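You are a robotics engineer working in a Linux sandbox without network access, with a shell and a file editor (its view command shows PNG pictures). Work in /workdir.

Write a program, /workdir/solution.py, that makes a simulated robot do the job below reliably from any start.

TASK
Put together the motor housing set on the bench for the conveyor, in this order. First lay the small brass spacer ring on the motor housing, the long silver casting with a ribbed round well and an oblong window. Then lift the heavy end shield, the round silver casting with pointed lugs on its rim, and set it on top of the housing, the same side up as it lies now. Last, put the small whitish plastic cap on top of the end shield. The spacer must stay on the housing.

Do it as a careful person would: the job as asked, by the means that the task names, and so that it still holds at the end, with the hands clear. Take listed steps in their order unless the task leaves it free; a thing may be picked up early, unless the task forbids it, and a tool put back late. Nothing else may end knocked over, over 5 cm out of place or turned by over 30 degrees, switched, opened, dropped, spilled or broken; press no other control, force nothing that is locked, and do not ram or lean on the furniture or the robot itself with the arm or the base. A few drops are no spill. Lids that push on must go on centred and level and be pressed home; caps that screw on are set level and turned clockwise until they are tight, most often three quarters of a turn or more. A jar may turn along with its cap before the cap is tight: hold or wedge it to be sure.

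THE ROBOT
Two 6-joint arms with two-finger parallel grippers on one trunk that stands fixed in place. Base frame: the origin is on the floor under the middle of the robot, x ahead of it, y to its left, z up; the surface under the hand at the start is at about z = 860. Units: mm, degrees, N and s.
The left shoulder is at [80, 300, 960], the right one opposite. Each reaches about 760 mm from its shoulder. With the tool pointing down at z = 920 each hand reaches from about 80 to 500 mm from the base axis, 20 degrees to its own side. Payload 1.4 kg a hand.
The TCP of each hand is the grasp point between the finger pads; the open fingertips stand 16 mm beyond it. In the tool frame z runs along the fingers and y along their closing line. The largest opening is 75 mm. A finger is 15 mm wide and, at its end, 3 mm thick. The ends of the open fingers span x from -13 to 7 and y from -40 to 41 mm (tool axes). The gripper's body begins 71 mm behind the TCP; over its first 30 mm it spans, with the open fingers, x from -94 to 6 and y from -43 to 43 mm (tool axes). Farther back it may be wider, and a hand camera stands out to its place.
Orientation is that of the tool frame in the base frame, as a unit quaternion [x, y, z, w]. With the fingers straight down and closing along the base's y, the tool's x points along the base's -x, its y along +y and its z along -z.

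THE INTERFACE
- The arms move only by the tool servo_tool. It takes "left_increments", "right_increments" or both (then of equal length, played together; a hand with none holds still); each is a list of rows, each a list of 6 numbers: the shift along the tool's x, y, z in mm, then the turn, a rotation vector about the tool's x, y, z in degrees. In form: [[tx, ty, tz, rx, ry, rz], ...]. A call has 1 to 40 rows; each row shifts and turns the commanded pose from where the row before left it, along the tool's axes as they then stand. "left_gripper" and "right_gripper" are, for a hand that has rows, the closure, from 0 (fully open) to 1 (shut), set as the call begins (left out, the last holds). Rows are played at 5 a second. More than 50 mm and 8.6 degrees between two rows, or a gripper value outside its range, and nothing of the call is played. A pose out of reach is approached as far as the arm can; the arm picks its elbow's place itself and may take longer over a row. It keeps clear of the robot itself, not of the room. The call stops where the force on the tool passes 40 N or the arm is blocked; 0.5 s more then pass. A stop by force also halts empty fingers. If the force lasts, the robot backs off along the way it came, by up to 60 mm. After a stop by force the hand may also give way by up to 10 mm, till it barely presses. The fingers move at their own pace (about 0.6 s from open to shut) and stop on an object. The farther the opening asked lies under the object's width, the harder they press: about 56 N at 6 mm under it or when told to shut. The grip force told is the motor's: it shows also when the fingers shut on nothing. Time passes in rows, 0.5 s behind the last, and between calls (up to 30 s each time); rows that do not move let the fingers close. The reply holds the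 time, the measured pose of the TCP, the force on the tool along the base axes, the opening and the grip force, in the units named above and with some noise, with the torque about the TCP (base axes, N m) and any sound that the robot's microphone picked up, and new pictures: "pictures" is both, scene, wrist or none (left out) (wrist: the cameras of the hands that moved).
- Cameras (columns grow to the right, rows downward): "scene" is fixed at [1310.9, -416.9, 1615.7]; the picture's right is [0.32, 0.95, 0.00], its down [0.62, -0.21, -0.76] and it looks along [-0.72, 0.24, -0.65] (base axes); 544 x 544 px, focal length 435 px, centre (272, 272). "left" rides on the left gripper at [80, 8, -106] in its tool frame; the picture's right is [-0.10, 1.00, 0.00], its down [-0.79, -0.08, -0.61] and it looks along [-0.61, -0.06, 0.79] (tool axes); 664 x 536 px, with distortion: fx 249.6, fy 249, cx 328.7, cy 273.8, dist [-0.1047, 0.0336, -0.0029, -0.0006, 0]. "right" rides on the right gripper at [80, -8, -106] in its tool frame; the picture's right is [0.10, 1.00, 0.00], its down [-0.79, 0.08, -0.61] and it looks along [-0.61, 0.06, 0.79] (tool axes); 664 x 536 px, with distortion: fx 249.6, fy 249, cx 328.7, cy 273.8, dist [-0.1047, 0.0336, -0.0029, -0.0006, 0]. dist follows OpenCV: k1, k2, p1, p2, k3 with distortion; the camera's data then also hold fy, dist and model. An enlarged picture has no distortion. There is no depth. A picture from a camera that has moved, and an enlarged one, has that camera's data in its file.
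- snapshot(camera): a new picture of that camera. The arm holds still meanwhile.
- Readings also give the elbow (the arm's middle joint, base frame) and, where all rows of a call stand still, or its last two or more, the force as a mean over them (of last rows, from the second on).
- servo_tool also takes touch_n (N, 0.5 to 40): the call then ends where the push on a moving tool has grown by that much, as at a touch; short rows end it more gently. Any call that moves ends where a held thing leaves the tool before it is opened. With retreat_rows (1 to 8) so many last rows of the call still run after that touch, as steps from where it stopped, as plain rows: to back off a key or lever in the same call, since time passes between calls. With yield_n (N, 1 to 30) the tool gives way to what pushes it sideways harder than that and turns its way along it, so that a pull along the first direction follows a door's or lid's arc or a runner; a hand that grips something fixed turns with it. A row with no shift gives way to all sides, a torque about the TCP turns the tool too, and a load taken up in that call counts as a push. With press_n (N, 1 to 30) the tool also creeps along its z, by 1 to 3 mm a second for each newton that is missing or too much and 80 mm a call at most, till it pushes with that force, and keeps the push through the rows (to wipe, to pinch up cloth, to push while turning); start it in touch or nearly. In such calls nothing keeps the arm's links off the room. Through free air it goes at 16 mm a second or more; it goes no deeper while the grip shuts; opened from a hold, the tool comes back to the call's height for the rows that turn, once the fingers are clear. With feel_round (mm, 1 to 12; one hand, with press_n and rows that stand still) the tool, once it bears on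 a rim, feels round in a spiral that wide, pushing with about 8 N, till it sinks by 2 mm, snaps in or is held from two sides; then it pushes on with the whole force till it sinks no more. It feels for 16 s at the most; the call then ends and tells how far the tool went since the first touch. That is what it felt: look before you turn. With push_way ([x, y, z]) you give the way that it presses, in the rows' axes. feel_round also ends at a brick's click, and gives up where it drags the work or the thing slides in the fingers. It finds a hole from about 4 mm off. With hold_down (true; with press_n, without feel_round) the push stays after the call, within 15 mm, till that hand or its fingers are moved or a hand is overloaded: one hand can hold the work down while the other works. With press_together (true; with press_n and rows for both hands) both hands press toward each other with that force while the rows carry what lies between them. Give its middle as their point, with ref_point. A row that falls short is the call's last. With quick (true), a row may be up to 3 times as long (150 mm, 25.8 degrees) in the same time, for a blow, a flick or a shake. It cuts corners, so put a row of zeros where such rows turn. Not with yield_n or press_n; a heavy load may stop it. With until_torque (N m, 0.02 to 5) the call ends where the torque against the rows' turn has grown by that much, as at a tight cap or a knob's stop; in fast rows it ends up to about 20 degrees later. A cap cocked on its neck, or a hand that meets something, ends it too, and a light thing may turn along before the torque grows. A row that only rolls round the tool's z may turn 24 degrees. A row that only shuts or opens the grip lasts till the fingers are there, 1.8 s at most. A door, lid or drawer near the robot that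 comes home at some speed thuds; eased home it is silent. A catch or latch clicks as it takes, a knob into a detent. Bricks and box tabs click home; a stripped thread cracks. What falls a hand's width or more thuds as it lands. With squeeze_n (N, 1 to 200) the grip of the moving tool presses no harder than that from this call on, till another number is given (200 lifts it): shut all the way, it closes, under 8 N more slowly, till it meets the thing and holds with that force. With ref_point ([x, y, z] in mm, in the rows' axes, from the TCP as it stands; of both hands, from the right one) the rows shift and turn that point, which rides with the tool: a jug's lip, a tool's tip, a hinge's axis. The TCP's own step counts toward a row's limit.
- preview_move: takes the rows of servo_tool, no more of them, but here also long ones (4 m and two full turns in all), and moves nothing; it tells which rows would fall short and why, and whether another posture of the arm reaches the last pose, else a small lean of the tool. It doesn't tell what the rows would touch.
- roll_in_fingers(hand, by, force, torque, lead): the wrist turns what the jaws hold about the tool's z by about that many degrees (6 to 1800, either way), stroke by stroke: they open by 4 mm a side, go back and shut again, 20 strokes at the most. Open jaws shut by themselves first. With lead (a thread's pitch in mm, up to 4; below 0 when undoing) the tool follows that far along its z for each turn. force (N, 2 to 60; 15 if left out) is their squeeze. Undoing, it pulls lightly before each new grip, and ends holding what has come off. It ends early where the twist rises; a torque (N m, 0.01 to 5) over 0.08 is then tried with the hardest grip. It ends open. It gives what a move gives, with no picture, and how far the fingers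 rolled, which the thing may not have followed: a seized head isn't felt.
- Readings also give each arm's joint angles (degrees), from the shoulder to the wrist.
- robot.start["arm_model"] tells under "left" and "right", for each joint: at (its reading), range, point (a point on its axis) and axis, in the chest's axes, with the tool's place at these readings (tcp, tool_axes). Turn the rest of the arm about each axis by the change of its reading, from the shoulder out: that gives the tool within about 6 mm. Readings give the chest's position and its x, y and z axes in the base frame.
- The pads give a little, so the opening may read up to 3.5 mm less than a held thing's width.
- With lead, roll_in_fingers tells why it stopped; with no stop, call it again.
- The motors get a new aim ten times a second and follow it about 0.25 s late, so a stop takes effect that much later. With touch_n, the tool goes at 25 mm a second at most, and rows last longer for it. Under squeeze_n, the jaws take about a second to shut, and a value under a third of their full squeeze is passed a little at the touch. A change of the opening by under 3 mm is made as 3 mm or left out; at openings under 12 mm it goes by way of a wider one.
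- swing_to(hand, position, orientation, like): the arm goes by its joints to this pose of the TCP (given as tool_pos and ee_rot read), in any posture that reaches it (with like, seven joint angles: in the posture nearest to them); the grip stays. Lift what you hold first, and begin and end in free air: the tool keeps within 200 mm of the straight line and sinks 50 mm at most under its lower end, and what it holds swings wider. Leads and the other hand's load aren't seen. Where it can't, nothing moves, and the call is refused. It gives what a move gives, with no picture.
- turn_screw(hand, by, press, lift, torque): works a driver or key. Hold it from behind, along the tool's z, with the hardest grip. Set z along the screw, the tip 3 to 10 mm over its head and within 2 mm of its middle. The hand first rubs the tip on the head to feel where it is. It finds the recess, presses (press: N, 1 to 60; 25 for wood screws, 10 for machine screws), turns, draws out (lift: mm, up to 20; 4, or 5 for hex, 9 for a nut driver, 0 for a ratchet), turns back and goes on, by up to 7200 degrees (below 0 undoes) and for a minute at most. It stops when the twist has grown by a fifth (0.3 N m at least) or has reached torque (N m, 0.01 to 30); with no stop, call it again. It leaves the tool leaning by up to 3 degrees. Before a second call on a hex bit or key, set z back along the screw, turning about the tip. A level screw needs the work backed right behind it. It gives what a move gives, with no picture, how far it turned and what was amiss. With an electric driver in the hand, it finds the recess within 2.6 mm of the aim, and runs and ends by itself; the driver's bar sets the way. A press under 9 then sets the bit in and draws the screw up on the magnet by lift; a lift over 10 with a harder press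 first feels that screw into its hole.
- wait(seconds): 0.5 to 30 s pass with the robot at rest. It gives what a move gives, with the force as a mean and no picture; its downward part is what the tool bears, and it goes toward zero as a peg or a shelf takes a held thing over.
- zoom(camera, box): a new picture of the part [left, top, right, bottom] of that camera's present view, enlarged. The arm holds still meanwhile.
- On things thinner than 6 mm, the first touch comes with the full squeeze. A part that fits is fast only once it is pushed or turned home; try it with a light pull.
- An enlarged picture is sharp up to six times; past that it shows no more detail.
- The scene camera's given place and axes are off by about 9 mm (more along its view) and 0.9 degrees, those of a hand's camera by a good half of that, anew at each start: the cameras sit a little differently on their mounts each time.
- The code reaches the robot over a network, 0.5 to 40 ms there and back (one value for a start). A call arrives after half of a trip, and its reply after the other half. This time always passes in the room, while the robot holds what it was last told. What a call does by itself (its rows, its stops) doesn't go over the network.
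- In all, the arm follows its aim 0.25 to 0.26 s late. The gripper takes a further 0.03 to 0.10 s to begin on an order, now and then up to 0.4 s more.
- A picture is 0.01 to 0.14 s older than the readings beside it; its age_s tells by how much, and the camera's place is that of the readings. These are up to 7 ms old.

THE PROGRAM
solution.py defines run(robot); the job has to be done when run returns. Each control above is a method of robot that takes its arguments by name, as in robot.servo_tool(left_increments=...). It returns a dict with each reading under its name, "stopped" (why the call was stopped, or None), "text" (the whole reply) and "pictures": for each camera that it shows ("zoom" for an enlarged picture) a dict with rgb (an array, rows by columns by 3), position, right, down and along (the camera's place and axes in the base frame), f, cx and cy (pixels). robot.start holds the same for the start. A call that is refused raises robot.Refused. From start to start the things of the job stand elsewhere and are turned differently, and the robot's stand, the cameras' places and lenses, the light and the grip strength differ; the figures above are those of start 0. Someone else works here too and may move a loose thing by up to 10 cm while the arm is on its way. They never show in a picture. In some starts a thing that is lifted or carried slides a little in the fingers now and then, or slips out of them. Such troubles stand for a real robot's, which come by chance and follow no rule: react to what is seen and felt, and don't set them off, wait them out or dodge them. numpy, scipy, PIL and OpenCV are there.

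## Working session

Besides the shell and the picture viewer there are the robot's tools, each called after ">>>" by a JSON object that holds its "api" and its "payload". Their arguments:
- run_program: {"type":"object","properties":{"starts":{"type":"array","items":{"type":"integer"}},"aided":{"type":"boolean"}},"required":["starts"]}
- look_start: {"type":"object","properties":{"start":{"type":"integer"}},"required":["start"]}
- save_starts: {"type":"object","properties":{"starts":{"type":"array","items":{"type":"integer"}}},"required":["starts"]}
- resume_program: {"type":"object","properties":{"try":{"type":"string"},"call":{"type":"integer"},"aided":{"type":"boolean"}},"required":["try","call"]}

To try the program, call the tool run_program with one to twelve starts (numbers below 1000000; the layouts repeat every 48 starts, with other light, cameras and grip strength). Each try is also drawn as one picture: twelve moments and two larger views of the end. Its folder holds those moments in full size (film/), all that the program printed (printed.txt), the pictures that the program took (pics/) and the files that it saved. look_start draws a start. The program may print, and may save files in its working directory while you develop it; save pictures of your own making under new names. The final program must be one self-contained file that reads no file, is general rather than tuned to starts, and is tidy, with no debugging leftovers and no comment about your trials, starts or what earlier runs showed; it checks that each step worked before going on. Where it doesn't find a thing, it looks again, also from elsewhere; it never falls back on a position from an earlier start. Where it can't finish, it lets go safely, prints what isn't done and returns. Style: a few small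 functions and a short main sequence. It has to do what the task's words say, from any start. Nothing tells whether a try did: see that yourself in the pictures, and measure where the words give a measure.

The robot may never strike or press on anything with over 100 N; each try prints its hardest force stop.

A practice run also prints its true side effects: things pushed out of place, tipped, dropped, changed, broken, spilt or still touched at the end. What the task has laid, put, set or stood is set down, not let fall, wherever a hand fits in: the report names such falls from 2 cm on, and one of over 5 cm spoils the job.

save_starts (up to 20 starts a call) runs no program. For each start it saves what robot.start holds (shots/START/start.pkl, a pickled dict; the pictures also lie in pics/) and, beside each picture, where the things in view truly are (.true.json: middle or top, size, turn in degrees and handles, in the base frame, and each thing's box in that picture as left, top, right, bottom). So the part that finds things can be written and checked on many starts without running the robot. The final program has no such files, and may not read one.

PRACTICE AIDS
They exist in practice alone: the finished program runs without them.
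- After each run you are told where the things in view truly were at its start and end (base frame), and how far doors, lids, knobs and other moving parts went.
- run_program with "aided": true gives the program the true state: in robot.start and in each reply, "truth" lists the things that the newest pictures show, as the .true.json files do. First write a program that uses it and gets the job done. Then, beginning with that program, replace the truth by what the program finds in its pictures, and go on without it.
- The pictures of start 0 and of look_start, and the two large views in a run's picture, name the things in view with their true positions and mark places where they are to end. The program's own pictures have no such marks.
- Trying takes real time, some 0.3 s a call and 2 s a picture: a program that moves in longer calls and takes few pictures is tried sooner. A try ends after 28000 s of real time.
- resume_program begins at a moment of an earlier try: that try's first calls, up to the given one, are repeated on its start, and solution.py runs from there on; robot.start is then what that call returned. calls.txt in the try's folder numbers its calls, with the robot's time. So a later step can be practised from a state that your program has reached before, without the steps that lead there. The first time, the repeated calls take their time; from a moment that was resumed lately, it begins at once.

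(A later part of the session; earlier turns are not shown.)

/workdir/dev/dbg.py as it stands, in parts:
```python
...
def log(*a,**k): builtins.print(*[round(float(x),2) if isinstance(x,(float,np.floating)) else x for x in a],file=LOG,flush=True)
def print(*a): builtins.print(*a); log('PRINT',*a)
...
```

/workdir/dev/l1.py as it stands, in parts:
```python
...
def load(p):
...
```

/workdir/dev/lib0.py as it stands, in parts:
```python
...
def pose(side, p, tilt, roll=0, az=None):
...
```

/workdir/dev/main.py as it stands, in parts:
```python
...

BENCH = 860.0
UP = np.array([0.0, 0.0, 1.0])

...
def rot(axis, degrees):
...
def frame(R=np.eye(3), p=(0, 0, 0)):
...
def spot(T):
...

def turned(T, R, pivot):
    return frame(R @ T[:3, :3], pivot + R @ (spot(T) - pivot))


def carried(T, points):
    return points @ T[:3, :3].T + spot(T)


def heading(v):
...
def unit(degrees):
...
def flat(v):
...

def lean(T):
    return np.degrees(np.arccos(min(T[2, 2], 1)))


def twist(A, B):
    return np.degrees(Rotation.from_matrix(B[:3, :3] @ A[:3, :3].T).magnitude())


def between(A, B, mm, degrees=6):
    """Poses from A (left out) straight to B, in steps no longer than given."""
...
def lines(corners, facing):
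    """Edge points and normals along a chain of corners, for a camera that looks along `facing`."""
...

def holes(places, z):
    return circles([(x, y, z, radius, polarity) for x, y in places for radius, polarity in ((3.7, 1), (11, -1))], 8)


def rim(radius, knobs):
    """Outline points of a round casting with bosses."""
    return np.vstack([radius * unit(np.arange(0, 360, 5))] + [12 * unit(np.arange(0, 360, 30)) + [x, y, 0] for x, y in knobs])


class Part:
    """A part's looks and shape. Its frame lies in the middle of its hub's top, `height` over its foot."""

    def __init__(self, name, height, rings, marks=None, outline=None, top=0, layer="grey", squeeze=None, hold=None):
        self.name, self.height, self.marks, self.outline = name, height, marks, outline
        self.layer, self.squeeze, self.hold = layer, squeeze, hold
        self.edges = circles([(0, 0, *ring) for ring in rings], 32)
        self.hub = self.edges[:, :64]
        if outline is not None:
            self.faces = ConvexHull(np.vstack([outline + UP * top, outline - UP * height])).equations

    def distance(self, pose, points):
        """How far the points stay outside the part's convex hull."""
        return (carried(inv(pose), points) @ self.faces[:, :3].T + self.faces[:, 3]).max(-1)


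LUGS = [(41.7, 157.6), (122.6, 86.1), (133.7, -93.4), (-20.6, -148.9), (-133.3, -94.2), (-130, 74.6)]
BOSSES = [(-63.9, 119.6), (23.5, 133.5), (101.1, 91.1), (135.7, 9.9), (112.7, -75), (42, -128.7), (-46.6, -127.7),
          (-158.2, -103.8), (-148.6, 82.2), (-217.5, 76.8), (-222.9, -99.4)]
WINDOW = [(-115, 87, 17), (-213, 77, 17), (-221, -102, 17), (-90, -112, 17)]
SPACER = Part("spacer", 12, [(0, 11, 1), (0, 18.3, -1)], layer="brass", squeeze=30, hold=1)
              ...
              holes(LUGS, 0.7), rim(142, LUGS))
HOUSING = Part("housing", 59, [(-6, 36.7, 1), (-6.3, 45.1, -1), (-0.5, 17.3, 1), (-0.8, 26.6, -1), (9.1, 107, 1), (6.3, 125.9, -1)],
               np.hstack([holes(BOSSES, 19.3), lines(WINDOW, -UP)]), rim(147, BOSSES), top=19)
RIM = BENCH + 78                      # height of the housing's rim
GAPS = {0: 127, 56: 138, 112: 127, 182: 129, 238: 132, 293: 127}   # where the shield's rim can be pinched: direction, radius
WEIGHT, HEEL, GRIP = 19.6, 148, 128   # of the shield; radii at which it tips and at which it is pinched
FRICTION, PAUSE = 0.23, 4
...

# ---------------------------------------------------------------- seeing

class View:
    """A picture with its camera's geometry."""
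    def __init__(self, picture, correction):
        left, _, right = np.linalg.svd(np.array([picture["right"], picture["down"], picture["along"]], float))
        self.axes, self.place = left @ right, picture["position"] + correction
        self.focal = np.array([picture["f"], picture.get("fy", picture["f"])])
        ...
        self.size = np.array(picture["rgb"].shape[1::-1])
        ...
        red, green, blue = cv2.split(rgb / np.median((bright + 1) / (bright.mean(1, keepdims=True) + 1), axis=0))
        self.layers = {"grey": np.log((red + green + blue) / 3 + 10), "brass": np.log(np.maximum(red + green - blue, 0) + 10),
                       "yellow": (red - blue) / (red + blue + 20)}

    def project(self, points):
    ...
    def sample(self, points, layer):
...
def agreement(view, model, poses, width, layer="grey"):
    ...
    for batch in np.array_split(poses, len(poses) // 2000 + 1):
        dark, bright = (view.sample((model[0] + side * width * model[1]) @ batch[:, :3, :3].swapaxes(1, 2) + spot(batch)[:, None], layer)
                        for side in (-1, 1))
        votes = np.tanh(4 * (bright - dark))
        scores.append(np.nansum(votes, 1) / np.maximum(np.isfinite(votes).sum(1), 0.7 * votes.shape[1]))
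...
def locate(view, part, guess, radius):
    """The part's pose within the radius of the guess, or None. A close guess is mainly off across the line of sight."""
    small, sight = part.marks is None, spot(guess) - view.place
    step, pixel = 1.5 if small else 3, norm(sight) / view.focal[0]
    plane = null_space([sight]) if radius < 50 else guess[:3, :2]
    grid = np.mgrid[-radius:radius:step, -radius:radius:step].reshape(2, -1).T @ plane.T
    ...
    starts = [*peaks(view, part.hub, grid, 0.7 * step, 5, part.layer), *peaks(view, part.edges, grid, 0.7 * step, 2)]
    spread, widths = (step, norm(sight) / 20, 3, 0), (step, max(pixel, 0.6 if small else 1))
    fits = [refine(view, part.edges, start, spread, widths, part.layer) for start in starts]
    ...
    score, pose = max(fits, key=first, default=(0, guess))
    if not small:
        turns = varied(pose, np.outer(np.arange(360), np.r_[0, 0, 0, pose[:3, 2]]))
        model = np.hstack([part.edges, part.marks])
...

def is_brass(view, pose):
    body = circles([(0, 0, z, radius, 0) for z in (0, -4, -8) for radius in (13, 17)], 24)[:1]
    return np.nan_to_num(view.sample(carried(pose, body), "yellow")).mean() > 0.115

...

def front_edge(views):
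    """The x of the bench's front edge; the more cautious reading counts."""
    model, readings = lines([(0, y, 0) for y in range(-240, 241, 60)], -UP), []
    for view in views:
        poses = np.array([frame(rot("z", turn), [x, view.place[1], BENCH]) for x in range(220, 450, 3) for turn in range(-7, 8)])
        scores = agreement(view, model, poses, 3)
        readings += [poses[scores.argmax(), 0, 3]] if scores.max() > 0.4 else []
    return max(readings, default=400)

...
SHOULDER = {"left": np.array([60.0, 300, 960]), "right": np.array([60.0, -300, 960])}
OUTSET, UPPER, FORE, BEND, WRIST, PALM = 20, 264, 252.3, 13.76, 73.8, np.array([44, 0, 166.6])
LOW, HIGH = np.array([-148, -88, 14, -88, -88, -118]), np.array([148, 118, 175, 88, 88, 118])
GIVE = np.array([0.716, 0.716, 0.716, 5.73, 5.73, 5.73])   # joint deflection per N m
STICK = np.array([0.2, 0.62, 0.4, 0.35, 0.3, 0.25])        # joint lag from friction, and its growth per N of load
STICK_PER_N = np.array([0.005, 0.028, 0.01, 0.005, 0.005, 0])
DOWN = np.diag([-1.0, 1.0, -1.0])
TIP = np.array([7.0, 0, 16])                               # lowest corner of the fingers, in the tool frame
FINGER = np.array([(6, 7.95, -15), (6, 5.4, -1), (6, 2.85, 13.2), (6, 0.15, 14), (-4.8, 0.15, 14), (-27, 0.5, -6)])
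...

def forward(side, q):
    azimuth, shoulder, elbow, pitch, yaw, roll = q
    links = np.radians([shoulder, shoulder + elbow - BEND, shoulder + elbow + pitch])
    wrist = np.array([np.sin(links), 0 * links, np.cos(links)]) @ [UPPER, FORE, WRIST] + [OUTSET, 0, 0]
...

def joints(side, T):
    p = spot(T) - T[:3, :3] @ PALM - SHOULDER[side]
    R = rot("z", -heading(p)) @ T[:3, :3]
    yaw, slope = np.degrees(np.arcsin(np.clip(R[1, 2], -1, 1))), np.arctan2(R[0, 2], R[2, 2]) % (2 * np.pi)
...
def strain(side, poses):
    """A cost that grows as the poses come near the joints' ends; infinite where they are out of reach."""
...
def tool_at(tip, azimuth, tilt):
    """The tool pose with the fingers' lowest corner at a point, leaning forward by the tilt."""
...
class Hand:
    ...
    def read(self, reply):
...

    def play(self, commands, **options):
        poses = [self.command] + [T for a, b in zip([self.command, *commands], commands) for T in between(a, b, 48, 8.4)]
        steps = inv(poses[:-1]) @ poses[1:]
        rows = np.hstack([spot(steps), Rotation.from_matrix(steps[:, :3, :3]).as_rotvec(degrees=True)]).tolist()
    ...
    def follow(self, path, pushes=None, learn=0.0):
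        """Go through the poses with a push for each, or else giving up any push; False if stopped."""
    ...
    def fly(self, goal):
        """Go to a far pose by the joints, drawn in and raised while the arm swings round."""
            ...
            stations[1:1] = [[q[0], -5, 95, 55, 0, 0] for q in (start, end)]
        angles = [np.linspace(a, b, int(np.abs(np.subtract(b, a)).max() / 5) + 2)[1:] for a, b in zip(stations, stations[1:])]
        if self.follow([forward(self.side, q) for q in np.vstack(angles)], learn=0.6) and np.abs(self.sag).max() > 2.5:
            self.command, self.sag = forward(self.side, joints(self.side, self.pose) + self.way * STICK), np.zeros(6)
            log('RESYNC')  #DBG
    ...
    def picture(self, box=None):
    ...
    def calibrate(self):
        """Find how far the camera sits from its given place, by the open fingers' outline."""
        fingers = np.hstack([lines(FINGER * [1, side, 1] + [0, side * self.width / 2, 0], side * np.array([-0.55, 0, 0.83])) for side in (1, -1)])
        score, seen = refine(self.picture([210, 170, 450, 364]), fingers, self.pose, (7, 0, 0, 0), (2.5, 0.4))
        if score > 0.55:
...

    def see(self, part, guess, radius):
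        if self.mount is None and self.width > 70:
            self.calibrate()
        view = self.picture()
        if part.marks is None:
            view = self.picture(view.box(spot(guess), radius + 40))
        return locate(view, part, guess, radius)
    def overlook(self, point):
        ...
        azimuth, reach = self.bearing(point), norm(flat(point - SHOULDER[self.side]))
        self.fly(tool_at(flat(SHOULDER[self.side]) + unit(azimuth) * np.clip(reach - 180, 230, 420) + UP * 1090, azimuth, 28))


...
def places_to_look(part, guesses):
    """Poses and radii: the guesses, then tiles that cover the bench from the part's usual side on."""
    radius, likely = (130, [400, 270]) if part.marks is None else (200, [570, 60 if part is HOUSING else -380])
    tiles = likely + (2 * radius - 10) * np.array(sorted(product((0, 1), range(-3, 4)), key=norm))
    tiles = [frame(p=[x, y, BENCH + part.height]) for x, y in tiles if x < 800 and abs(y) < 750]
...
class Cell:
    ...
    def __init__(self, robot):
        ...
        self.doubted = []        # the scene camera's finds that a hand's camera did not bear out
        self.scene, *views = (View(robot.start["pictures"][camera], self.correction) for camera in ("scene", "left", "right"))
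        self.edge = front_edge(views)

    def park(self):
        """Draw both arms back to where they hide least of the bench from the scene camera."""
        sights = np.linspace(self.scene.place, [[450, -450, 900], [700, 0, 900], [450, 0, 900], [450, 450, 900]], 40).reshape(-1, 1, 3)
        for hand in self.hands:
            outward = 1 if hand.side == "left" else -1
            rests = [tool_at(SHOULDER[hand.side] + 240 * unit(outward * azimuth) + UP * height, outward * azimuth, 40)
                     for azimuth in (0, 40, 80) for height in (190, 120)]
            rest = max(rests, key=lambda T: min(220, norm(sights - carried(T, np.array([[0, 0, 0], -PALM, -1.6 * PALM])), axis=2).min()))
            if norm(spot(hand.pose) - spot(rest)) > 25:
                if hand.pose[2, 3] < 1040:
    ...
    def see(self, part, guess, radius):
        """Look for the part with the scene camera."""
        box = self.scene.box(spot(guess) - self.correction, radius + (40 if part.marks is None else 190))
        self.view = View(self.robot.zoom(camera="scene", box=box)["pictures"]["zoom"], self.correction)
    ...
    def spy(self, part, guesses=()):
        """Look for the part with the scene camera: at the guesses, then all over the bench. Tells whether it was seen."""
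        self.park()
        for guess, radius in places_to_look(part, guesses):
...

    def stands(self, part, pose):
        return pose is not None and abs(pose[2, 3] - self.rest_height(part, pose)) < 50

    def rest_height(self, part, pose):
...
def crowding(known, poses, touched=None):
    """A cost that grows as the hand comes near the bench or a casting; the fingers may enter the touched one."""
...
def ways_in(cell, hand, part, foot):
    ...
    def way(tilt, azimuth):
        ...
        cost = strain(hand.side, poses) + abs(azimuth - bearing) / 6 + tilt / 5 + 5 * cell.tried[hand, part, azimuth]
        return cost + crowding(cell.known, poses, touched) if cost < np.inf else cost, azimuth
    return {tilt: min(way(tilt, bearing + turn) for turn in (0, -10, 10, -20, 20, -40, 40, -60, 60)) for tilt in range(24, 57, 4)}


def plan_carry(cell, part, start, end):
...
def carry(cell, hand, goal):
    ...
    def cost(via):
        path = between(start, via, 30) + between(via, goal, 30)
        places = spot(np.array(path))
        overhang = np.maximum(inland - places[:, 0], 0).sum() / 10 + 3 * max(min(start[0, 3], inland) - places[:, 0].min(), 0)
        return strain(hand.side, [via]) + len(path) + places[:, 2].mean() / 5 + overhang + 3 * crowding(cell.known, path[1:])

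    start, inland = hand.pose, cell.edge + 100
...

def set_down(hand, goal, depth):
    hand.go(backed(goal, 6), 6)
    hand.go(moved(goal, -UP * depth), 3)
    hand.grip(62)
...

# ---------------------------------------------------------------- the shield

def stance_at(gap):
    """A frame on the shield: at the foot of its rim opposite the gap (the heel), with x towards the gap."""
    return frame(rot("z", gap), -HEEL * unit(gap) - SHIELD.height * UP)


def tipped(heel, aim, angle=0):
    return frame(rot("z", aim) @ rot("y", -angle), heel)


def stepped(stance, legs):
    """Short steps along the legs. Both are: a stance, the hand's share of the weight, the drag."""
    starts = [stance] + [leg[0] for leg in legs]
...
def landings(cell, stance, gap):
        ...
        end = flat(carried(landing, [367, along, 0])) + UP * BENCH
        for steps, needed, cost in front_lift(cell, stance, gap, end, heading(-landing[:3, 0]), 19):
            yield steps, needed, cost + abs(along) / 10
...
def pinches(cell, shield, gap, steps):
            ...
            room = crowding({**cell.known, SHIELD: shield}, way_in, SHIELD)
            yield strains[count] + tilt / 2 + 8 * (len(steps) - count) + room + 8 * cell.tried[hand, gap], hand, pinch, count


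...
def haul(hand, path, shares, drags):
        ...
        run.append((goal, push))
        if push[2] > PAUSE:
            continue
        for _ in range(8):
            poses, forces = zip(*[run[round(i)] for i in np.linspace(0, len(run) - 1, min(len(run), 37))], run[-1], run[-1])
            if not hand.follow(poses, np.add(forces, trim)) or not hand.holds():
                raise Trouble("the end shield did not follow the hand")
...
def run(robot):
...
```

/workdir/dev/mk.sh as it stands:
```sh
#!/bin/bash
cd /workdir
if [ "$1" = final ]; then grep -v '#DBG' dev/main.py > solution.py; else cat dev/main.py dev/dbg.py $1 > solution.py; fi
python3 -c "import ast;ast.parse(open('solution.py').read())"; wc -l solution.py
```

View /workdir/dev/v.png

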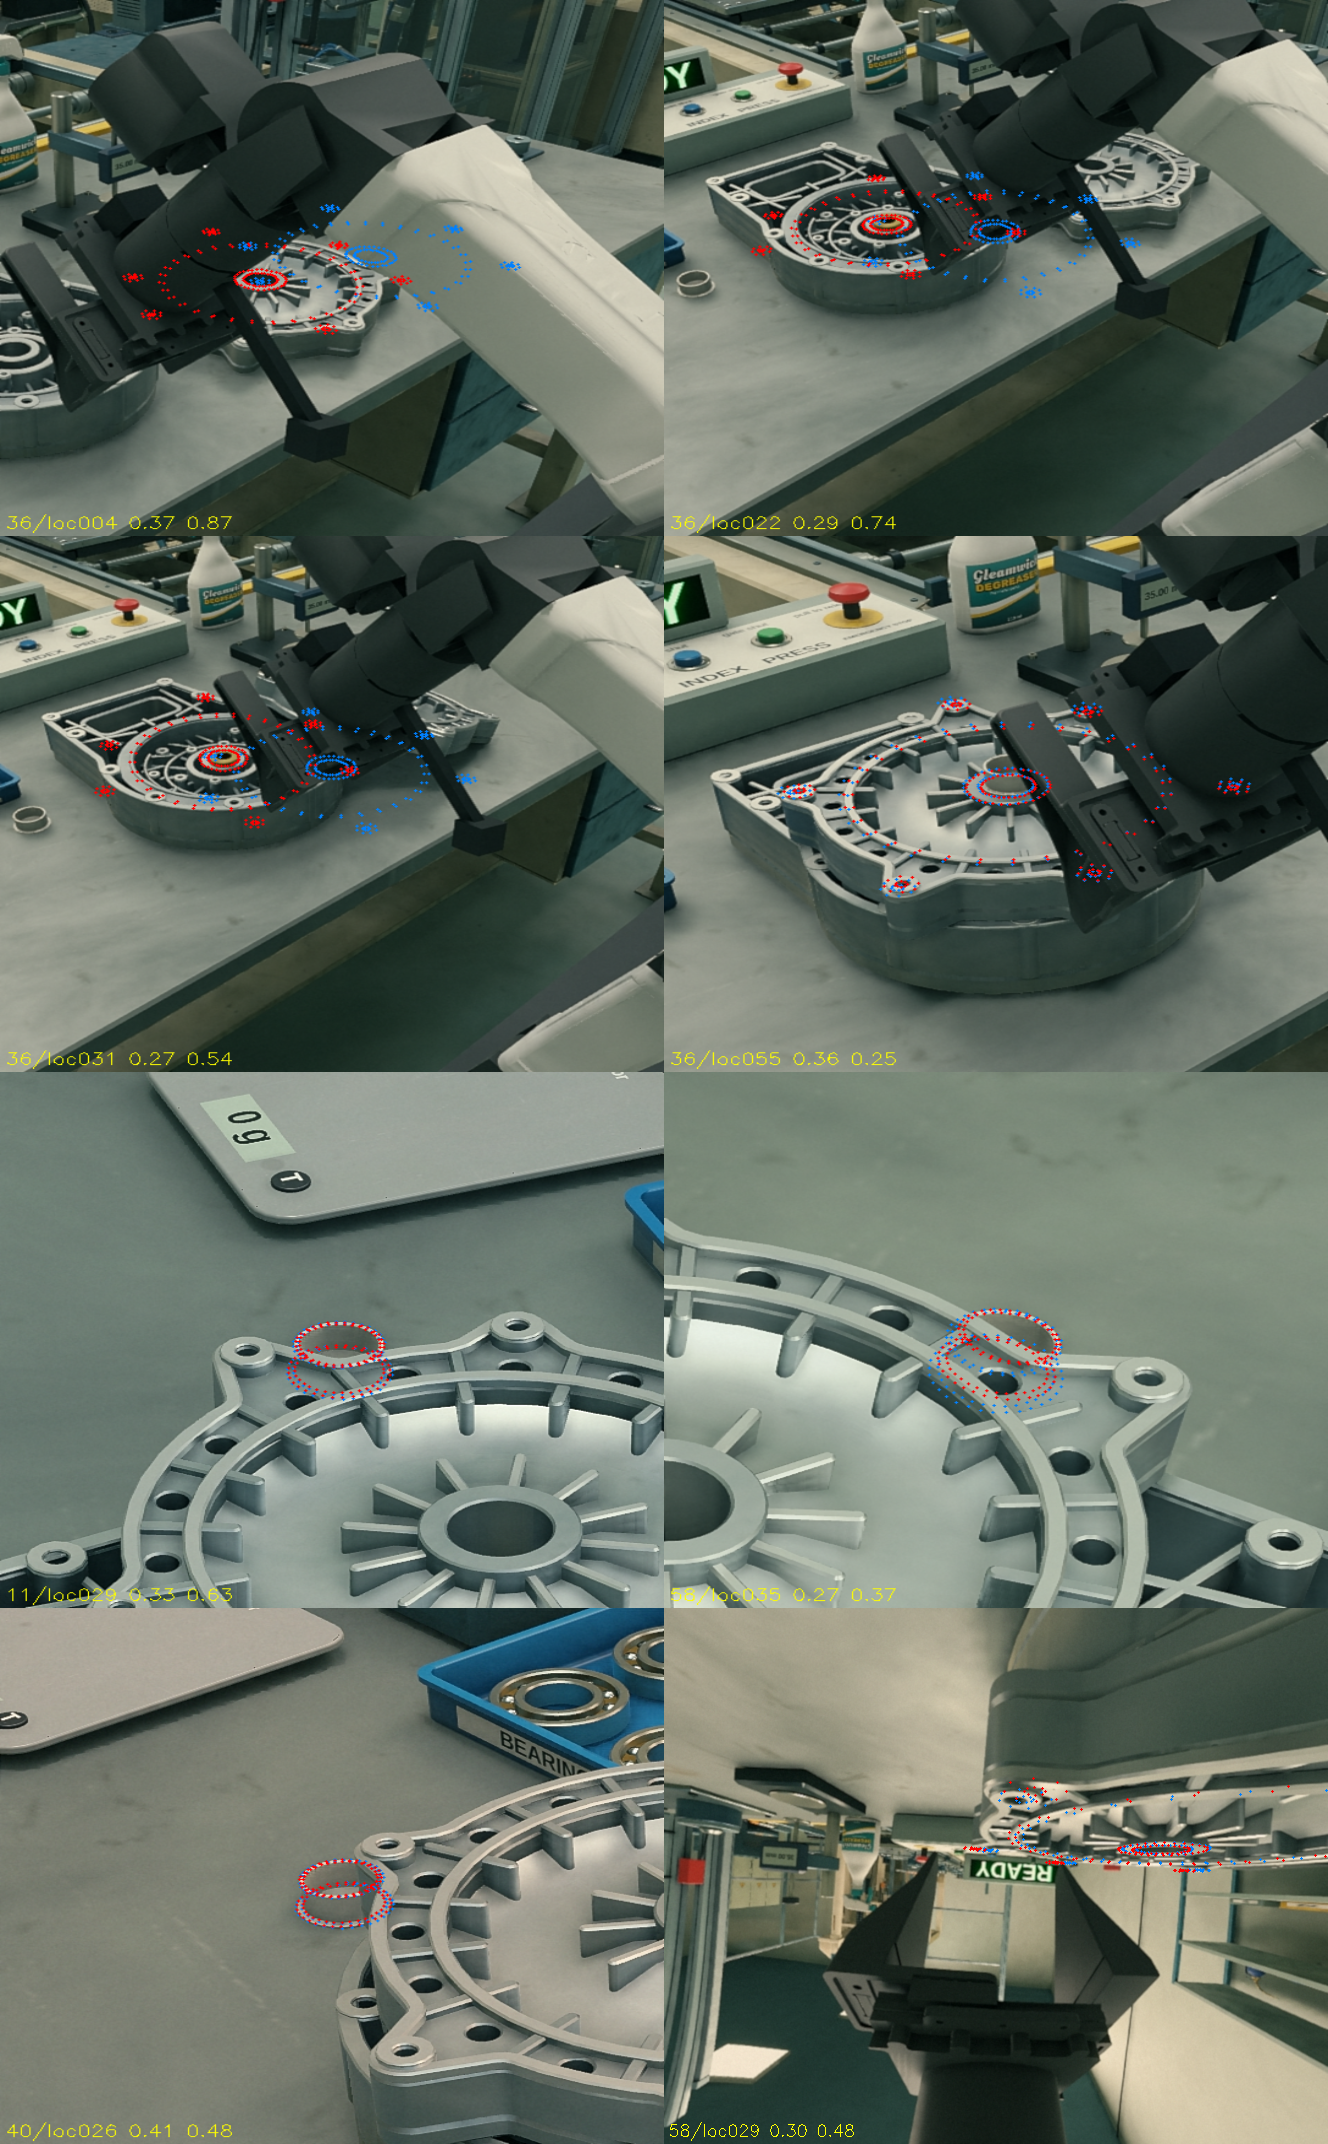

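```bash
cd /workdir; cat dev/q.py; python3 - <<'E'
import json,glob
for n in (48,49,51,52,53,54,55,56,57,58,60):
    a=json.load(open(f'runs/041_start{n}/pics/000_scene.json')); b=json.load(open(glob.glob(f'shots/{n-48}/pics/*scene.json')[0]))
    print(n,a['position'],b['position'])
print([ (n,[round(x) for x in json.load(open(glob.glob(f'shots/{n}/pics/*scene.json')[0]))['position']]) for n in range(48)])
E
```

```text
import sys; sys.path.insert(0,'/workdir/dev')
exec(open('/workdir/dev/main.py').read())
import pickle, json, re
np.set_printoptions(suppress=True,precision=1,linewidth=220,legacy='1.25')
def log(*a,**k): pass
dbg_locate=dbg_move=tru=dbg_scene=log
48 [243.7, -926.9, 2168.7] [1310.9, -416.9, 1615.7]
49 [-7.9, 404.9, 1859.7] [1495.6, 228.8, 1847.3]
51 [-12.0, -525.6, 1743.0] [157.1, -591.2, 1805.4]
52 [989.7, 53.1, 1826.1] [1280.9, -182.0, 1551.7]
53 [1550.8, 139.9, 1730.0] [1216.5, -427.3, 1623.4]
54 [1333.3, -84.5, 1575.1] [1154.3, -257.1, 1784.1]
55 [1255.3, -189.5, 1673.8] [874.5, -894.4, 1581.9]
56 [1232.5, 60.7, 1591.4] [363.1, -1124.0, 1930.2]
57 [0.4, -884.5, 2100.9] [1315.5, -74.0, 1530.4]
58 [862.6, -871.1, 2012.6] [995.1, -705.0, 1598.1]
60 [1317.3, -298.5, 1518.5] [1043.3, -328.1, 1814.8]
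[(0, [1311, -417, 1616]), (1, [1496, 229, 1847]), (2, [1310, -363, 1576]), (3, [157, -591, 1805]), (4, [1281, -182, 1552]), (5, [1216, -427, 1623]), (6, [1154, -257, 1784]), (7, [874, -894, 1582]), (8, [363, -1124, 1930]), (9, [1316, -74, 1530]), (10, [995, -705, 1598]), (11, [51, -1292, 2307]), (12, [1043, -328, 1815]), (13, [1372, -532, 2005]), (14, [622, 635, 1865]), (15, [491, -817, 1786]), (16, [610, 540, 1707]), (17, [363, -606, 1736]), (18, [860, -751, 1704]), (19, [1121, 648, 1576]), (20, [156, 609, 1770]), (21, [680, 459, 1796]), (22, [-71, -511, 1773]), (23, [1178, -218, 1638]), (24, [1357, 72, 1540]), (25, [1137, 142, 1783]), (26, [142, -950, 2015]), (27, [1396, -405, 1508]), (28, [585, 894, 1556]), (29, [1045, 332, 1646]), (30, [993, -298, 1859]), (31, [952, -670, 1800]), (32, [266, -808, 1789]), (33, [1075, -996, 1856]), (34, [533, -828, 1665]), (35, [-21, -626, 1811]), (36, [-78, 666, 1547]), (37, [946, -838, 1647]), (38, [722, 621, 1854]), (39, [76, -684, 1756]), (40, [-13, -695, 1659]), (41, [50, -637, 1790]), (42, [710, 801, 1703]), (43, [251, -983, 1996]), (44, [1182, -470, 1637]), (45, [1267, -262, 1705]), (46, [1134, -932, 1902]), (47, [1200, -593, 1528])]
```

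```bash
cd /workdir; cat > dev/k1.py <<'E'
exec(open('/workdir/dev/q.py').read())
import glob
cams=[json.load(open(f))['position'] for f in sorted(glob.glob('shots/*/pics/*scene.json'))+sorted(glob.glob('runs/041_*/pics/000_scene.json'))]
rng=np.random.default_rng(0)
def chain(side,T):
    q=joints(side,T); a=np.radians([q[1],q[1]+q[2]-BEND,q[1]+q[2]+q[3]])
    P=np.cumsum(np.array([np.sin(a),0*a,np.cos(a)]).T*np.array([UPPER,FORE,WRIST])[:,None],0)+[OUTSET,0,0]
    P=np.vstack([[OUTSET,0,0],P])@rot('z',q[0]).T+SHOULDER[side]
    P=np.vstack([P,spot(T)])
    return np.vstack([np.linspace(a,b,8) for a,b in zip(P,P[1:])])
def hidden(cam,pts,ch):
    d=pts-cam; d/=norm(d,axis=1,keepdims=True); v=ch-cam
    return norm(np.cross(d[:,None],v[None]),axis=2).min(1)<55
def rests(side,az):
    o=1 if side=='left' else -1
    return [tool_at(SHOULDER[side]+240*unit(o*a)+UP*h,o*a,40) for a in az for h in (190,120)]
def choose(side,cam,targets,az):
    s=np.linspace(cam,targets,40).reshape(-1,1,3)
    return max(rests(side,az),key=lambda T:min(220,norm(s-carried(T,np.array([[0,0,0],-PALM,-1.6*PALM])),axis=2).min()))
ALL=[[450,-450,900],[700,0,900],[450,0,900],[450,450,900]]
T={'shield':([550,-380,900],130),'shield2':([600,-220,900],130),'housing':([600,0,920],130),'spacer':([430,260,870],20),'cap':([650,300,870],20)}
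for name,az,spec in (('now',(0,40,80),0),('spec',(0,40,80),1),('az120',(0,40,80,120),0),('spec120',(0,40,80,120),1)):
    out={k:[] for k in T}
    for cam in cams:
        cam=np.array(cam)
        for k,(c,r) in T.items():
            for _ in range(3):
                p=np.array(c)+np.r_[rng.normal(0,[60,80]),0]; pts=np.vstack([p+r*f*unit(np.arange(0,360,30)) for f in (.2,1)])
                ch=np.vstack([chain(s,choose(s,cam,[p] if spec else ALL,az)) for s in SHOULDER])
                out[k].append(hidden(cam,pts,ch).mean())
    print(name,{k:round(float(np.mean(np.array(v)>0.2)),3) for k,v in out.items()})
E
python3 dev/k1.py
```

```text
now {'shield': 0.017, 'shield2': 0.017, 'housing': 0.017, 'spacer': 0.0, 'cap': 0.0}
spec {'shield': 0.017, 'shield2': 0.017, 'housing': 0.006, 'spacer': 0.011, 'cap': 0.0}
az120 {'shield': 0.0, 'shield2': 0.0, 'housing': 0.0, 'spacer': 0.0, 'cap': 0.0}
spec120 {'shield': 0.011, 'shield2': 0.0, 'housing': 0.0, 'spacer': 0.0, 'cap': 0.0}
```

```bash
cd /workdir; python3 - <<'E'
s=open('dev/k1.py').read().split("for name,az,spec")[0].replace("min(220,","min(LIM,")
exec(s)
for LIM in (220,170,140,120):
    out={k:[] for k in T}; n=Counter()
    for cam0 in cams:
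      for _ in range(4):
        cam=np.array(cam0)+rng.normal(0,80,3)
        R=[choose(s,cam,ALL,(0,40,80,120)) for s in SHOULDER]
        n.update(abs(round(joints(s,r)[0])) for s,r in zip(SHOULDER,R))
        ch=np.vstack([chain(s,r) for s,r in zip(SHOULDER,R)])
        for k,(c,r) in T.items():
            for _ in range(3):
                p=np.array(c)+np.r_[rng.normal(0,[60,80]),0]; pts=np.vstack([p+r*f*unit(np.arange(0,360,30)) for f in (.2,1)])
                out[k].append(hidden(cam,pts,ch).mean())
    print(LIM,{k:round(float(np.mean(np.array(v)>0.2)),3) for k,v in out.items()},n)
E
python3 dev/mont.py 3 440 shots/1/pics/*scene.png shots/13/pics/*scene.png shots/24/pics/*scene.png shots/33/pics/*scene.png shots/19/pics/*scene.png shots/11/pics/*scene.png
```

```text
220 {'shield': 0.008, 'shield2': 0.008, 'housing': 0.008, 'spacer': 0.003, 'cap': 0.0} Counter({0: 303, 40: 104, 120: 43, 80: 30})
170 {'shield': 0.001, 'shield2': 0.0, 'housing': 0.003, 'spacer': 0.001, 'cap': 0.001} Counter({0: 349, 40: 79, 120: 34, 80: 18})
140 {'shield': 0.008, 'shield2': 0.007, 'housing': 0.004, 'spacer': 0.001, 'cap': 0.004} Counter({0: 391, 40: 48, 120: 23, 80: 18})
120 {'shield': 0.004, 'shield2': 0.004, 'housing': 0.004, 'spacer': 0.004, 'cap': 0.0} Counter({0: 415, 40: 27, 80: 20, 120: 18})
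```

View /workdir/dev/v.png

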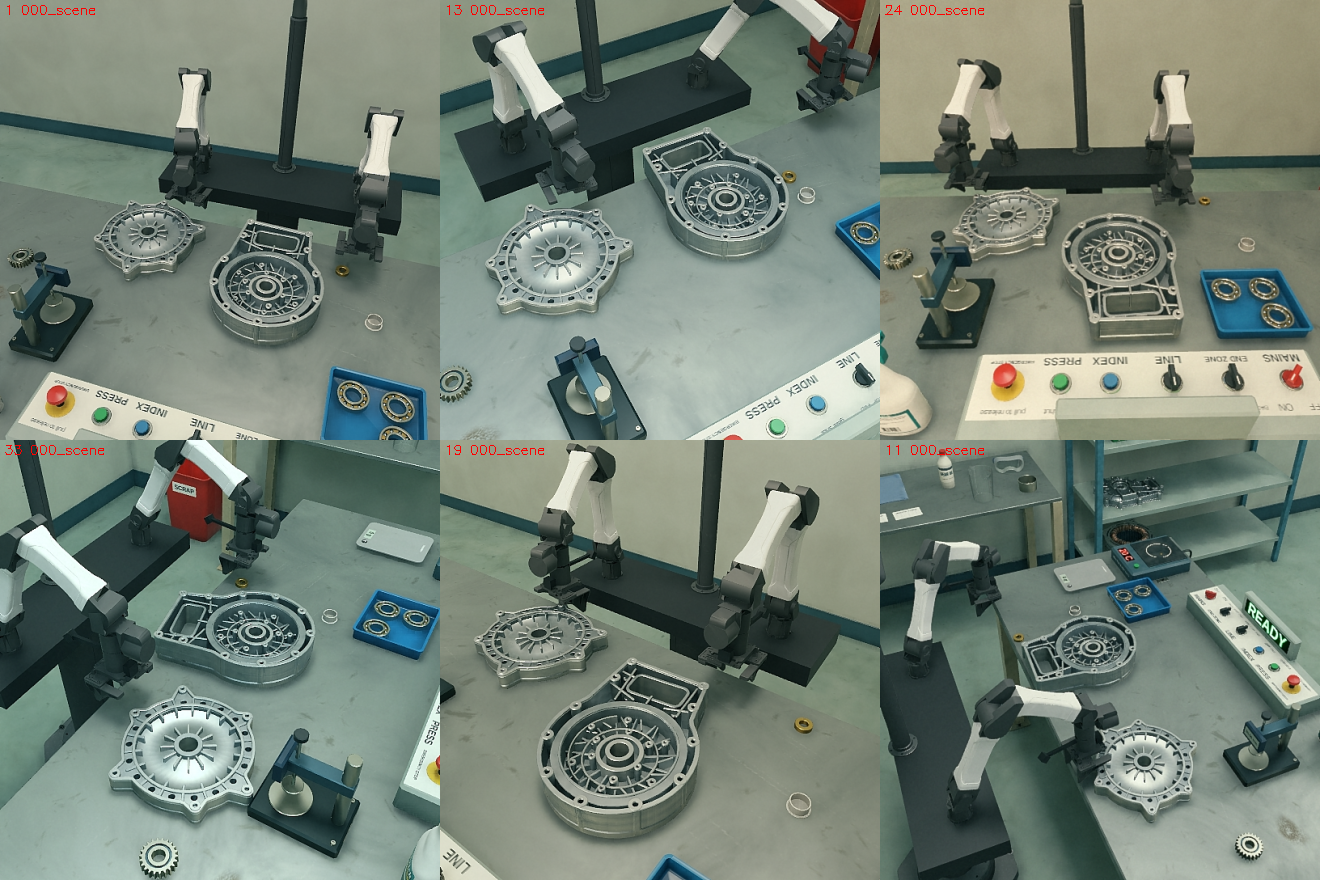

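```bash
cd /workdir; cp dev/main.py dev/main_041.py; grep -v '#DBG' dev/main.py | awk 'length>120{n++; print NR": "length} END{print n}' | tr '\n' ' '; python3 - <<'E'
import ast
src=''.join(l for l in open('/workdir/dev/main.py') if '#DBG' not in l)
t=ast.parse(src)
fs=[(n.end_lineno-n.lineno+1,n.name,bool(ast.get_docstring(n))) for n in ast.walk(t) if isinstance(n,ast.FunctionDef)]
print(len(fs),sorted(fs,reverse=True)[:14]); print([n for l,n,d in fs if not d]); print(src.count('\n'))
E
which pyflakes flake8 black ruff pylint 2>/dev/null
```

```text
113: 126 140: 132 143: 125 147: 170 164: 126 198: 137 275: 129 359: 121 406: 126 435: 146 451: 126 472: 126 477: 135 482: 137 503: 122 601: 130 634: 126 635: 125 822: 125 853: 124 20 96 [(29, 'bring', True), (25, 'move_shield', True), (22, 'haul', True), (22, 'front_lift', True), (21, 'locate', True), (19, 'put', True), (19, 'mount_shield', True), (16, 'pick', True), (15, 'run', False), (15, 'play', False), (14, 'stopover', True), (14, 'carry', True), (13, 'survey', True), (13, 'refine', True)]
['rot', 'frame', 'spot', 'moved', 'turned', 'carried', 'heading', 'unit', 'wrap', 'flat', 'first', 'lean', 'twist', 'holes', 'is_brass', 'forward', 'joints', 'set_down', 'tipped', 'run', '__init__', '__init__', 'project', 'sample', 'pad', '__init__', 'read', 'bearing', 'play', 'go', 'grip', 'holds', 'picture', 'see', '__init__', 'stands', 'base_under', 'nearest', 'way', 'cost', 'grasp_for']
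926
```

```bash
cd /workdir; python3 - <<'E'
p='dev/main.py'; s=open(p).read()
def rep(a,b):
    global s
    assert s.count(a)==1,(s.count(a),a); s=s.replace(a,b)

rep('''BENCH = 860.0
''','''BENCH = 860.0   # height of the bench top
''')
rep('''def turned(T, R, pivot):
    return frame(R @ T[:3, :3], pivot + R @ (spot(T) - pivot))


''','')
rep('''def carried(T, points):
''','''def carried(T, points):
    """Points given in the pose's frame, in the base frame."""
''')
rep('''def lean(T):
''','''def lean(T):
    """The angle between the pose's z axis and the vertical."""
''')
rep('''def twist(A, B):
''','''def twist(A, B):
    """The angle between two orientations."""
''')
rep('''def holes(places, z):
''','''def holes(places, z):
    """Edge points and normals of bolt holes in their bosses."""
''')
rep('''    return np.vstack([radius * unit(np.arange(0, 360, 5))] + [12 * unit(np.arange(0, 360, 30)) + [x, y, 0] for x, y in knobs])
''','''    bosses = [12 * unit(np.arange(0, 360, 30)) + [x, y, 0] for x, y in knobs]
    return np.vstack([radius * unit(np.arange(0, 360, 5)), *bosses])
''')
rep('''    """A part's looks and shape. Its frame lies in the middle of its hub's top, `height` over its foot."""
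''','''    """A part's looks and shape. Its frame lies in the middle of its hub's top, `height` over its foot.

    Rings are round edges (z, radius, polarity), the hub's two first; marks are edges that show a casting's turn.
    A small part is pinched with `squeeze`, the fingertips `hold` over its foot."""
''')
rep('''        self.layer, self.squeeze, self.hold = layer, squeeze, hold
''','''        self.small, self.layer, self.squeeze, self.hold = marks is None, layer, squeeze, hold
''')
rep('''BOSSES = [(-63.9, 119.6), (23.5, 133.5), (101.1, 91.1), (135.7, 9.9), (112.7, -75), (42, -128.7), (-46.6, -127.7),
          (-158.2, -103.8), (-148.6, 82.2), (-217.5, 76.8), (-222.9, -99.4)]
''','''BOSSES = [(-63.9, 119.6), (23.5, 133.5), (101.1, 91.1), (135.7, 9.9), (112.7, -75), (42, -128.7), (-46.6, -127.7),
          (-158.2, -103.8), (-148.6, 82.2), (-217.5, 76.8), (-222.9, -99.4)]
''')
rep('''HOUSING = Part("housing", 59, [(-6, 36.7, 1), (-6.3, 45.1, -1), (-0.5, 17.3, 1), (-0.8, 26.6, -1), (9.1, 107, 1), (6.3, 125.9, -1)],
''','''HOUSING = Part("housing", 59,
               [(-6, 36.7, 1), (-6.3, 45.1, -1), (-0.5, 17.3, 1), (-0.8, 26.6, -1), (9.1, 107, 1), (6.3, 125.9, -1)],
''')
a=s.index('RIM = BENCH + 78'); b=s.index('\n\n# ---------------------------------------------------------------- seeing')
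s=s[:a]+'RIM = BENCH + 78   # height of the housing\'s rim\n'+s[b:]
rep('''# ---------------------------------------------------------------- the shield

''','''# ---------------------------------------------------------------- the shield

GAPS = {0: 127, 56: 138, 112: 127, 182: 129, 238: 132, 293: 127}   # where its rim can be pinched: direction, radius
WEIGHT, FRICTION = 19.6, 0.23
HEEL, GRIP = 148, 128                # radii at which it tips and at which it is pinched
CLIMB = [0, 90, 120], [24, 18, 6]    # how far it is tipped, by the way that its heel has left to go
LEANING = 19                         # its angle with the heel on the bench and the front on the housing's rim
LIGHT = 4                            # the most that a hand bears while it pauses
LANDINGS = [*product(range(-100, 106, 5), [0]),   # places on the housing's rim: outward direction, offset along it
            *product([-100], [-30, -60, -90, -120]), *product([106], [30, 60, 90, 120])]


''')
rep('push[2] > PAUSE','push[2] > LIGHT')
rep('heading(-landing[:3, 0]), 19)','heading(-landing[:3, 0]), LEANING)')
rep('''        self.layers = {"grey": np.log((red + green + blue) / 3 + 10), "brass": np.log(np.maximum(red + green - blue, 0) + 10),
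''','''        self.layers = {"grey": np.log((red + green + blue) / 3 + 10),
                       "brass": np.log(np.maximum(red + green - blue, 0) + 10),
''')
rep('''        dark, bright = (view.sample((model[0] + side * width * model[1]) @ batch[:, :3, :3].swapaxes(1, 2) + spot(batch)[:, None], layer)
                        for side in (-1, 1))
''','''        turns, shifts = batch[:, :3, :3].swapaxes(1, 2), spot(batch)[:, None]
        dark, bright = (view.sample((model[0] + side * width * model[1]) @ turns + shifts, layer) for side in (-1, 1))
''')
rep('''    """The part's pose within the radius of the guess, or None. A close guess is mainly off across the line of sight."""
    small, sight = part.marks is None, spot(guess) - view.place
    step, pixel = 1.5 if small else 3, norm(sight) / view.focal[0]
''','''    """The part's pose within the radius of the guess, or None. A close guess is off mainly across the line of sight."""
    sight = spot(guess) - view.place
    step, pixel = 1.5 if part.small else 3, norm(sight) / view.focal[0]
''')
rep('max(pixel, 0.6 if small else 1)','max(pixel, 0.6 if part.small else 1)')
rep('''    if not small:
''','''    if not part.small:
''')
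rep('''def is_brass(view, pose):
''','''def is_brass(view, pose):
    """Whether a ring at this pose has the colour of brass."""
''')
rep('''def front_edge(views):
    """The x of the bench's front edge; the more cautious reading counts."""
''','''def front_edge(views, inland):
    """The x of the bench's front edge by the more cautious reading; unseen, it may lie as far in as `inland`."""
''')
rep('''        poses = np.array([frame(rot("z", turn), [x, view.place[1], BENCH]) for x in range(220, 450, 3) for turn in range(-7, 8)])
''','''        poses = np.array([frame(rot("z", turn), [x, view.place[1], BENCH])
                          for x, turn in product(range(220, 450, 3), range(-7, 8))])
''')
rep('default=400)','default=inland)')
rep('self.edge = front_edge(views)','self.edge = front_edge(views, self.hands[0].pose[0, 3])')
rep('''OUTSET, UPPER, FORE, BEND, WRIST, PALM = 20, 264, 252.3, 13.76, 73.8, np.array([44, 0, 166.6])
''','''OUTSET, UPPER, FORE, BEND, WRIST, PALM = 20, 264, 252.3, 13.76, 73.8, np.array([44, 0, 166.6])   # the links
''')
rep('''np.array([148, 118, 175, 88, 88, 118])
''','''np.array([148, 118, 175, 88, 88, 118])   # the joints' ends
''')
rep('''DOWN = np.diag([-1.0, 1.0, -1.0])
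''','''DOWN = np.diag([-1.0, 1.0, -1.0])                          # the tool's axes with the fingers straight down
''')
rep('''def forward(side, q):
''','''def forward(side, q):
    """The tool pose at these joint angles."""
''')
rep('''def joints(side, T):
''','''def joints(side, T):
    """The joint angles for a tool pose, with the elbow up."""
''')
rep('''    def play(self, commands, **options):
''','''    def play(self, commands, **options):
        """Send the poses as rows; False if the arm was stopped or fell short."""
''')
rep('''        angles = [np.linspace(a, b, int(np.abs(np.subtract(b, a)).max() / 5) + 2)[1:] for a, b in zip(stations, stations[1:])]
        if self.follow([forward(self.side, q) for q in np.vstack(angles)], learn=0.6) and np.abs(self.sag).max() > 2.5:
''','''        path = [forward(self.side, q) for a, b in zip(stations, stations[1:])
                for q in np.linspace(a, b, int(np.abs(np.subtract(b, a)).max() / 5) + 2)[1:]]
        if self.follow(path, learn=0.6) and np.abs(self.sag).max() > 2.5:
''')
rep('''        fingers = np.hstack([lines(FINGER * [1, side, 1] + [0, side * self.width / 2, 0], side * np.array([-0.55, 0, 0.83])) for side in (1, -1)])
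''','''        finger, facing = FINGER + [0, self.width / 2, 0], np.array([-0.55, 0, 0.83])
        fingers = np.hstack([lines(finger * [1, side, 1], side * facing) for side in (1, -1)])
''')
rep('''    def see(self, part, guess, radius):
        if self.mount''','''    def see(self, part, guess, radius):
        """Look for the part with this hand's camera."""
        if self.mount''')
rep('''        if part.marks is None:
            view = self.picture(view.box''','''        if part.small:
            view = self.picture(view.box''')
rep('''        self.fly(tool_at(flat(SHOULDER[self.side]) + unit(azimuth) * np.clip(reach - 180, 230, 420) + UP * 1090, azimuth, 28))
''','''        tip = flat(SHOULDER[self.side]) + unit(azimuth) * np.clip(reach - 180, 230, 420) + UP * 1090
        self.fly(tool_at(tip, azimuth, 28))
''')
rep('''    """Poses and radii: the guesses, then tiles that cover the bench from the part's usual side on."""
    radius, likely = (130, [400, 270]) if part.marks is None else (200, [570, 60 if part is HOUSING else -380])
    tiles = likely + (2 * radius - 10)''','''    """Poses and radii to search: the guesses, then tiles that cover all of the bench within reach."""
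    radius, first_tile = (130, [400, 270]) if part.small else (200, [570, 60 if part is HOUSING else -380])
    tiles = first_tile + (2 * radius - 10)''')
rep('''        self.scene, *views = (View(robot.start["pictures"][camera], self.correction) for camera in ("scene", "left", "right"))
''','''        pictures = robot.start["pictures"]
        self.scene, *views = (View(pictures[camera], self.correction) for camera in ("scene", "left", "right"))
''')
rep('''        sights = np.linspace(self.scene.place, [[450, -450, 900], [700, 0, 900], [450, 0, 900], [450, 450, 900]], 40).reshape(-1, 1, 3)
        for hand in self.hands:
            outward = 1 if hand.side == "left" else -1
            rests = [tool_at(SHOULDER[hand.side] + 240 * unit(outward * azimuth) + UP * height, outward * azimuth, 40)
                     for azimuth in (0, 40, 80) for height in (190, 120)]
            rest = max(rests, key=lambda T: min(220, norm(sights - carried(T, np.array([[0, 0, 0], -PALM, -1.6 * PALM])), axis=2).min()))
''','''        bench = [[450, -450, 900], [700, 0, 900], [450, 0, 900], [450, 450, 900]]
        sights, bulk = np.linspace(self.scene.place, bench, 40).reshape(-1, 1, 3), np.outer([0, -1, -1.6], PALM)
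        for hand, outward in zip(self.hands, (1, -1)):
            rests = [tool_at(SHOULDER[hand.side] + 240 * unit(outward * azimuth) + UP * height, outward * azimuth, 40)
                     for azimuth, height in product((0, 40, 80, 120), (190, 120))]
            rest = max(rests, key=lambda T: min(170, norm(sights - carried(T, bulk), axis=2).min()))
''')
rep('(40 if part.marks is None else 190)','(40 if part.small else 190)')
rep('''        """Look for the part with the scene camera: at the guesses, then all over the bench. Tells whether it was seen."""
''','''        """Look for the part with the scene camera: at the guesses, then all over. Tells whether it was seen."""
''')
rep('''    def stands(self, part, pose):
''','''    def stands(self, part, pose):
        """Whether the part was seen, and at a height at which it can rest."""
''')
rep('''        return cost + crowding(cell.known, poses, touched) if cost < np.inf else cost, azimuth
    return {tilt: min(way(tilt, bearing + turn) for turn in (0, -10, 10, -20, 20, -40, 40, -60, 60)) for tilt in range(24, 57, 4)}
''','''        return cost + crowding(cell.known, poses, touched) if cost < np.inf else cost, azimuth
    return {tilt: min(way(tilt, bearing + turn) for turn in (0, -10, 10, -20, 20, -40, 40, -60, 60))
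            for tilt in range(24, 57, 4)}
''')
rep('''        places = spot(np.array(path))
        overhang = np.maximum(inland - places[:, 0], 0).sum() / 10 + 3 * max(min(start[0, 3], inland) - places[:, 0].min(), 0)
        return strain(hand.side, [via]) + len(path) + places[:, 2].mean() / 5 + overhang + 3 * crowding(cell.known, path[1:])
''','''        x, _, z = spot(np.array(path)).T
        overhang = np.maximum(inland - x, 0).sum() / 10 + 3 * max(min(start[0, 3], inland) - x.min(), 0)
        return strain(hand.side, [via]) + len(path) + z.mean() / 5 + overhang + 3 * crowding(cell.known, path[1:])
''')
rep('''def set_down(hand, goal, depth):
''','''def set_down(hand, goal, depth):
    """Lower the part onto its support, aiming so much deeper, open the fingers and back off."""
''')
rep('''def tipped(heel, aim, angle=0):
''','''def tipped(heel, aim, angle=0):
    """The stance with its heel at a point, facing a direction, and its front raised by an angle."""
''')
rep('''            yield strains[count] + tilt / 2 + 8 * (len(steps) - count) + room + 8 * cell.tried[hand, gap], hand, pinch, count
''','''            cost = strains[count] + tilt / 2 + 8 * (len(steps) - count) + room + 8 * cell.tried[hand, gap]
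            yield cost, hand, pinch, count
''')
rep('''            poses, forces = zip(*[run[round(i)] for i in np.linspace(0, len(run) - 1, min(len(run), 37))], run[-1], run[-1])
''','''            one_call = [run[round(i)] for i in np.linspace(0, len(run) - 1, min(len(run), 37))]
            poses, forces = zip(*one_call, run[-1], run[-1])
''')
open(p,'w').write(s)
E
grep -v '#DBG' dev/main.py | awk 'length>120{print NR": "length": "$0}'; grep -n "marks is None" dev/main.py; python3 - <<'E'
import ast,re
src=''.join(l for l in open('/workdir/dev/main.py') if '#DBG' not in l)
t=ast.parse(src)
names=[n.name for n in ast.walk(t) if isinstance(n,(ast.FunctionDef,ast.ClassDef))]+[x.id for n in t.body if isinstance(n,ast.Assign) for tt in n.targets for x in ast.walk(tt) if isinstance(x,ast.Name)]
print([n for n in names if len(re.findall(r'\b'+n+r'\b',src))<2])
E
```

```text
365: 121:         poses = [self.command] + [T for a, b in zip([self.command, *commands], commands) for T in between(a, b, 48, 8.4)]
125:        self.small, self.layer, self.squeeze, self.hold = marks is None, layer, squeeze, hold
[]
```

```bash
cd /workdir; python3 - <<'E'
p='dev/main.py'; s=open(p).read()
a='''        poses = [self.command] + [T for a, b in zip([self.command, *commands], commands) for T in between(a, b, 48, 8.4)]
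'''
b='''        poses = [self.command]
        for command in commands:
            poses += between(poses[-1], command, 48, 8.4)
'''
assert a in s; open(p,'w').write(s.replace(a,b))
E
dev/mk.sh; timeout 300 python3 dev/p1.py 0 17 42 2>&1 | tail -5 | cut -c1-250
```

```text
997 solution.py
0 <287,265> r c49 g56 way107-17 n27 t36 off243 | r c20 g238 way-88+3 n21 t40 off0 (1s)
17 (inf) | <215,146> r c90 g112 way118+0 n17 t24 off390 | <76,139> l c65 g56 way62-5 n21 t48 off243 | l c29 g238 way-121+3 n21 t52 off0 (7s)
42 (inf) | <199,86> r c153 g112 way140+0 n17 t32 off379 | (121) | <70,85> l c121 g56 way84-22 n25 t52 off243 | r c71 g238 way-116+1 n17 t52 off64 | l c31 g238 way-115+3 n4 t52 off0 (6s)
```

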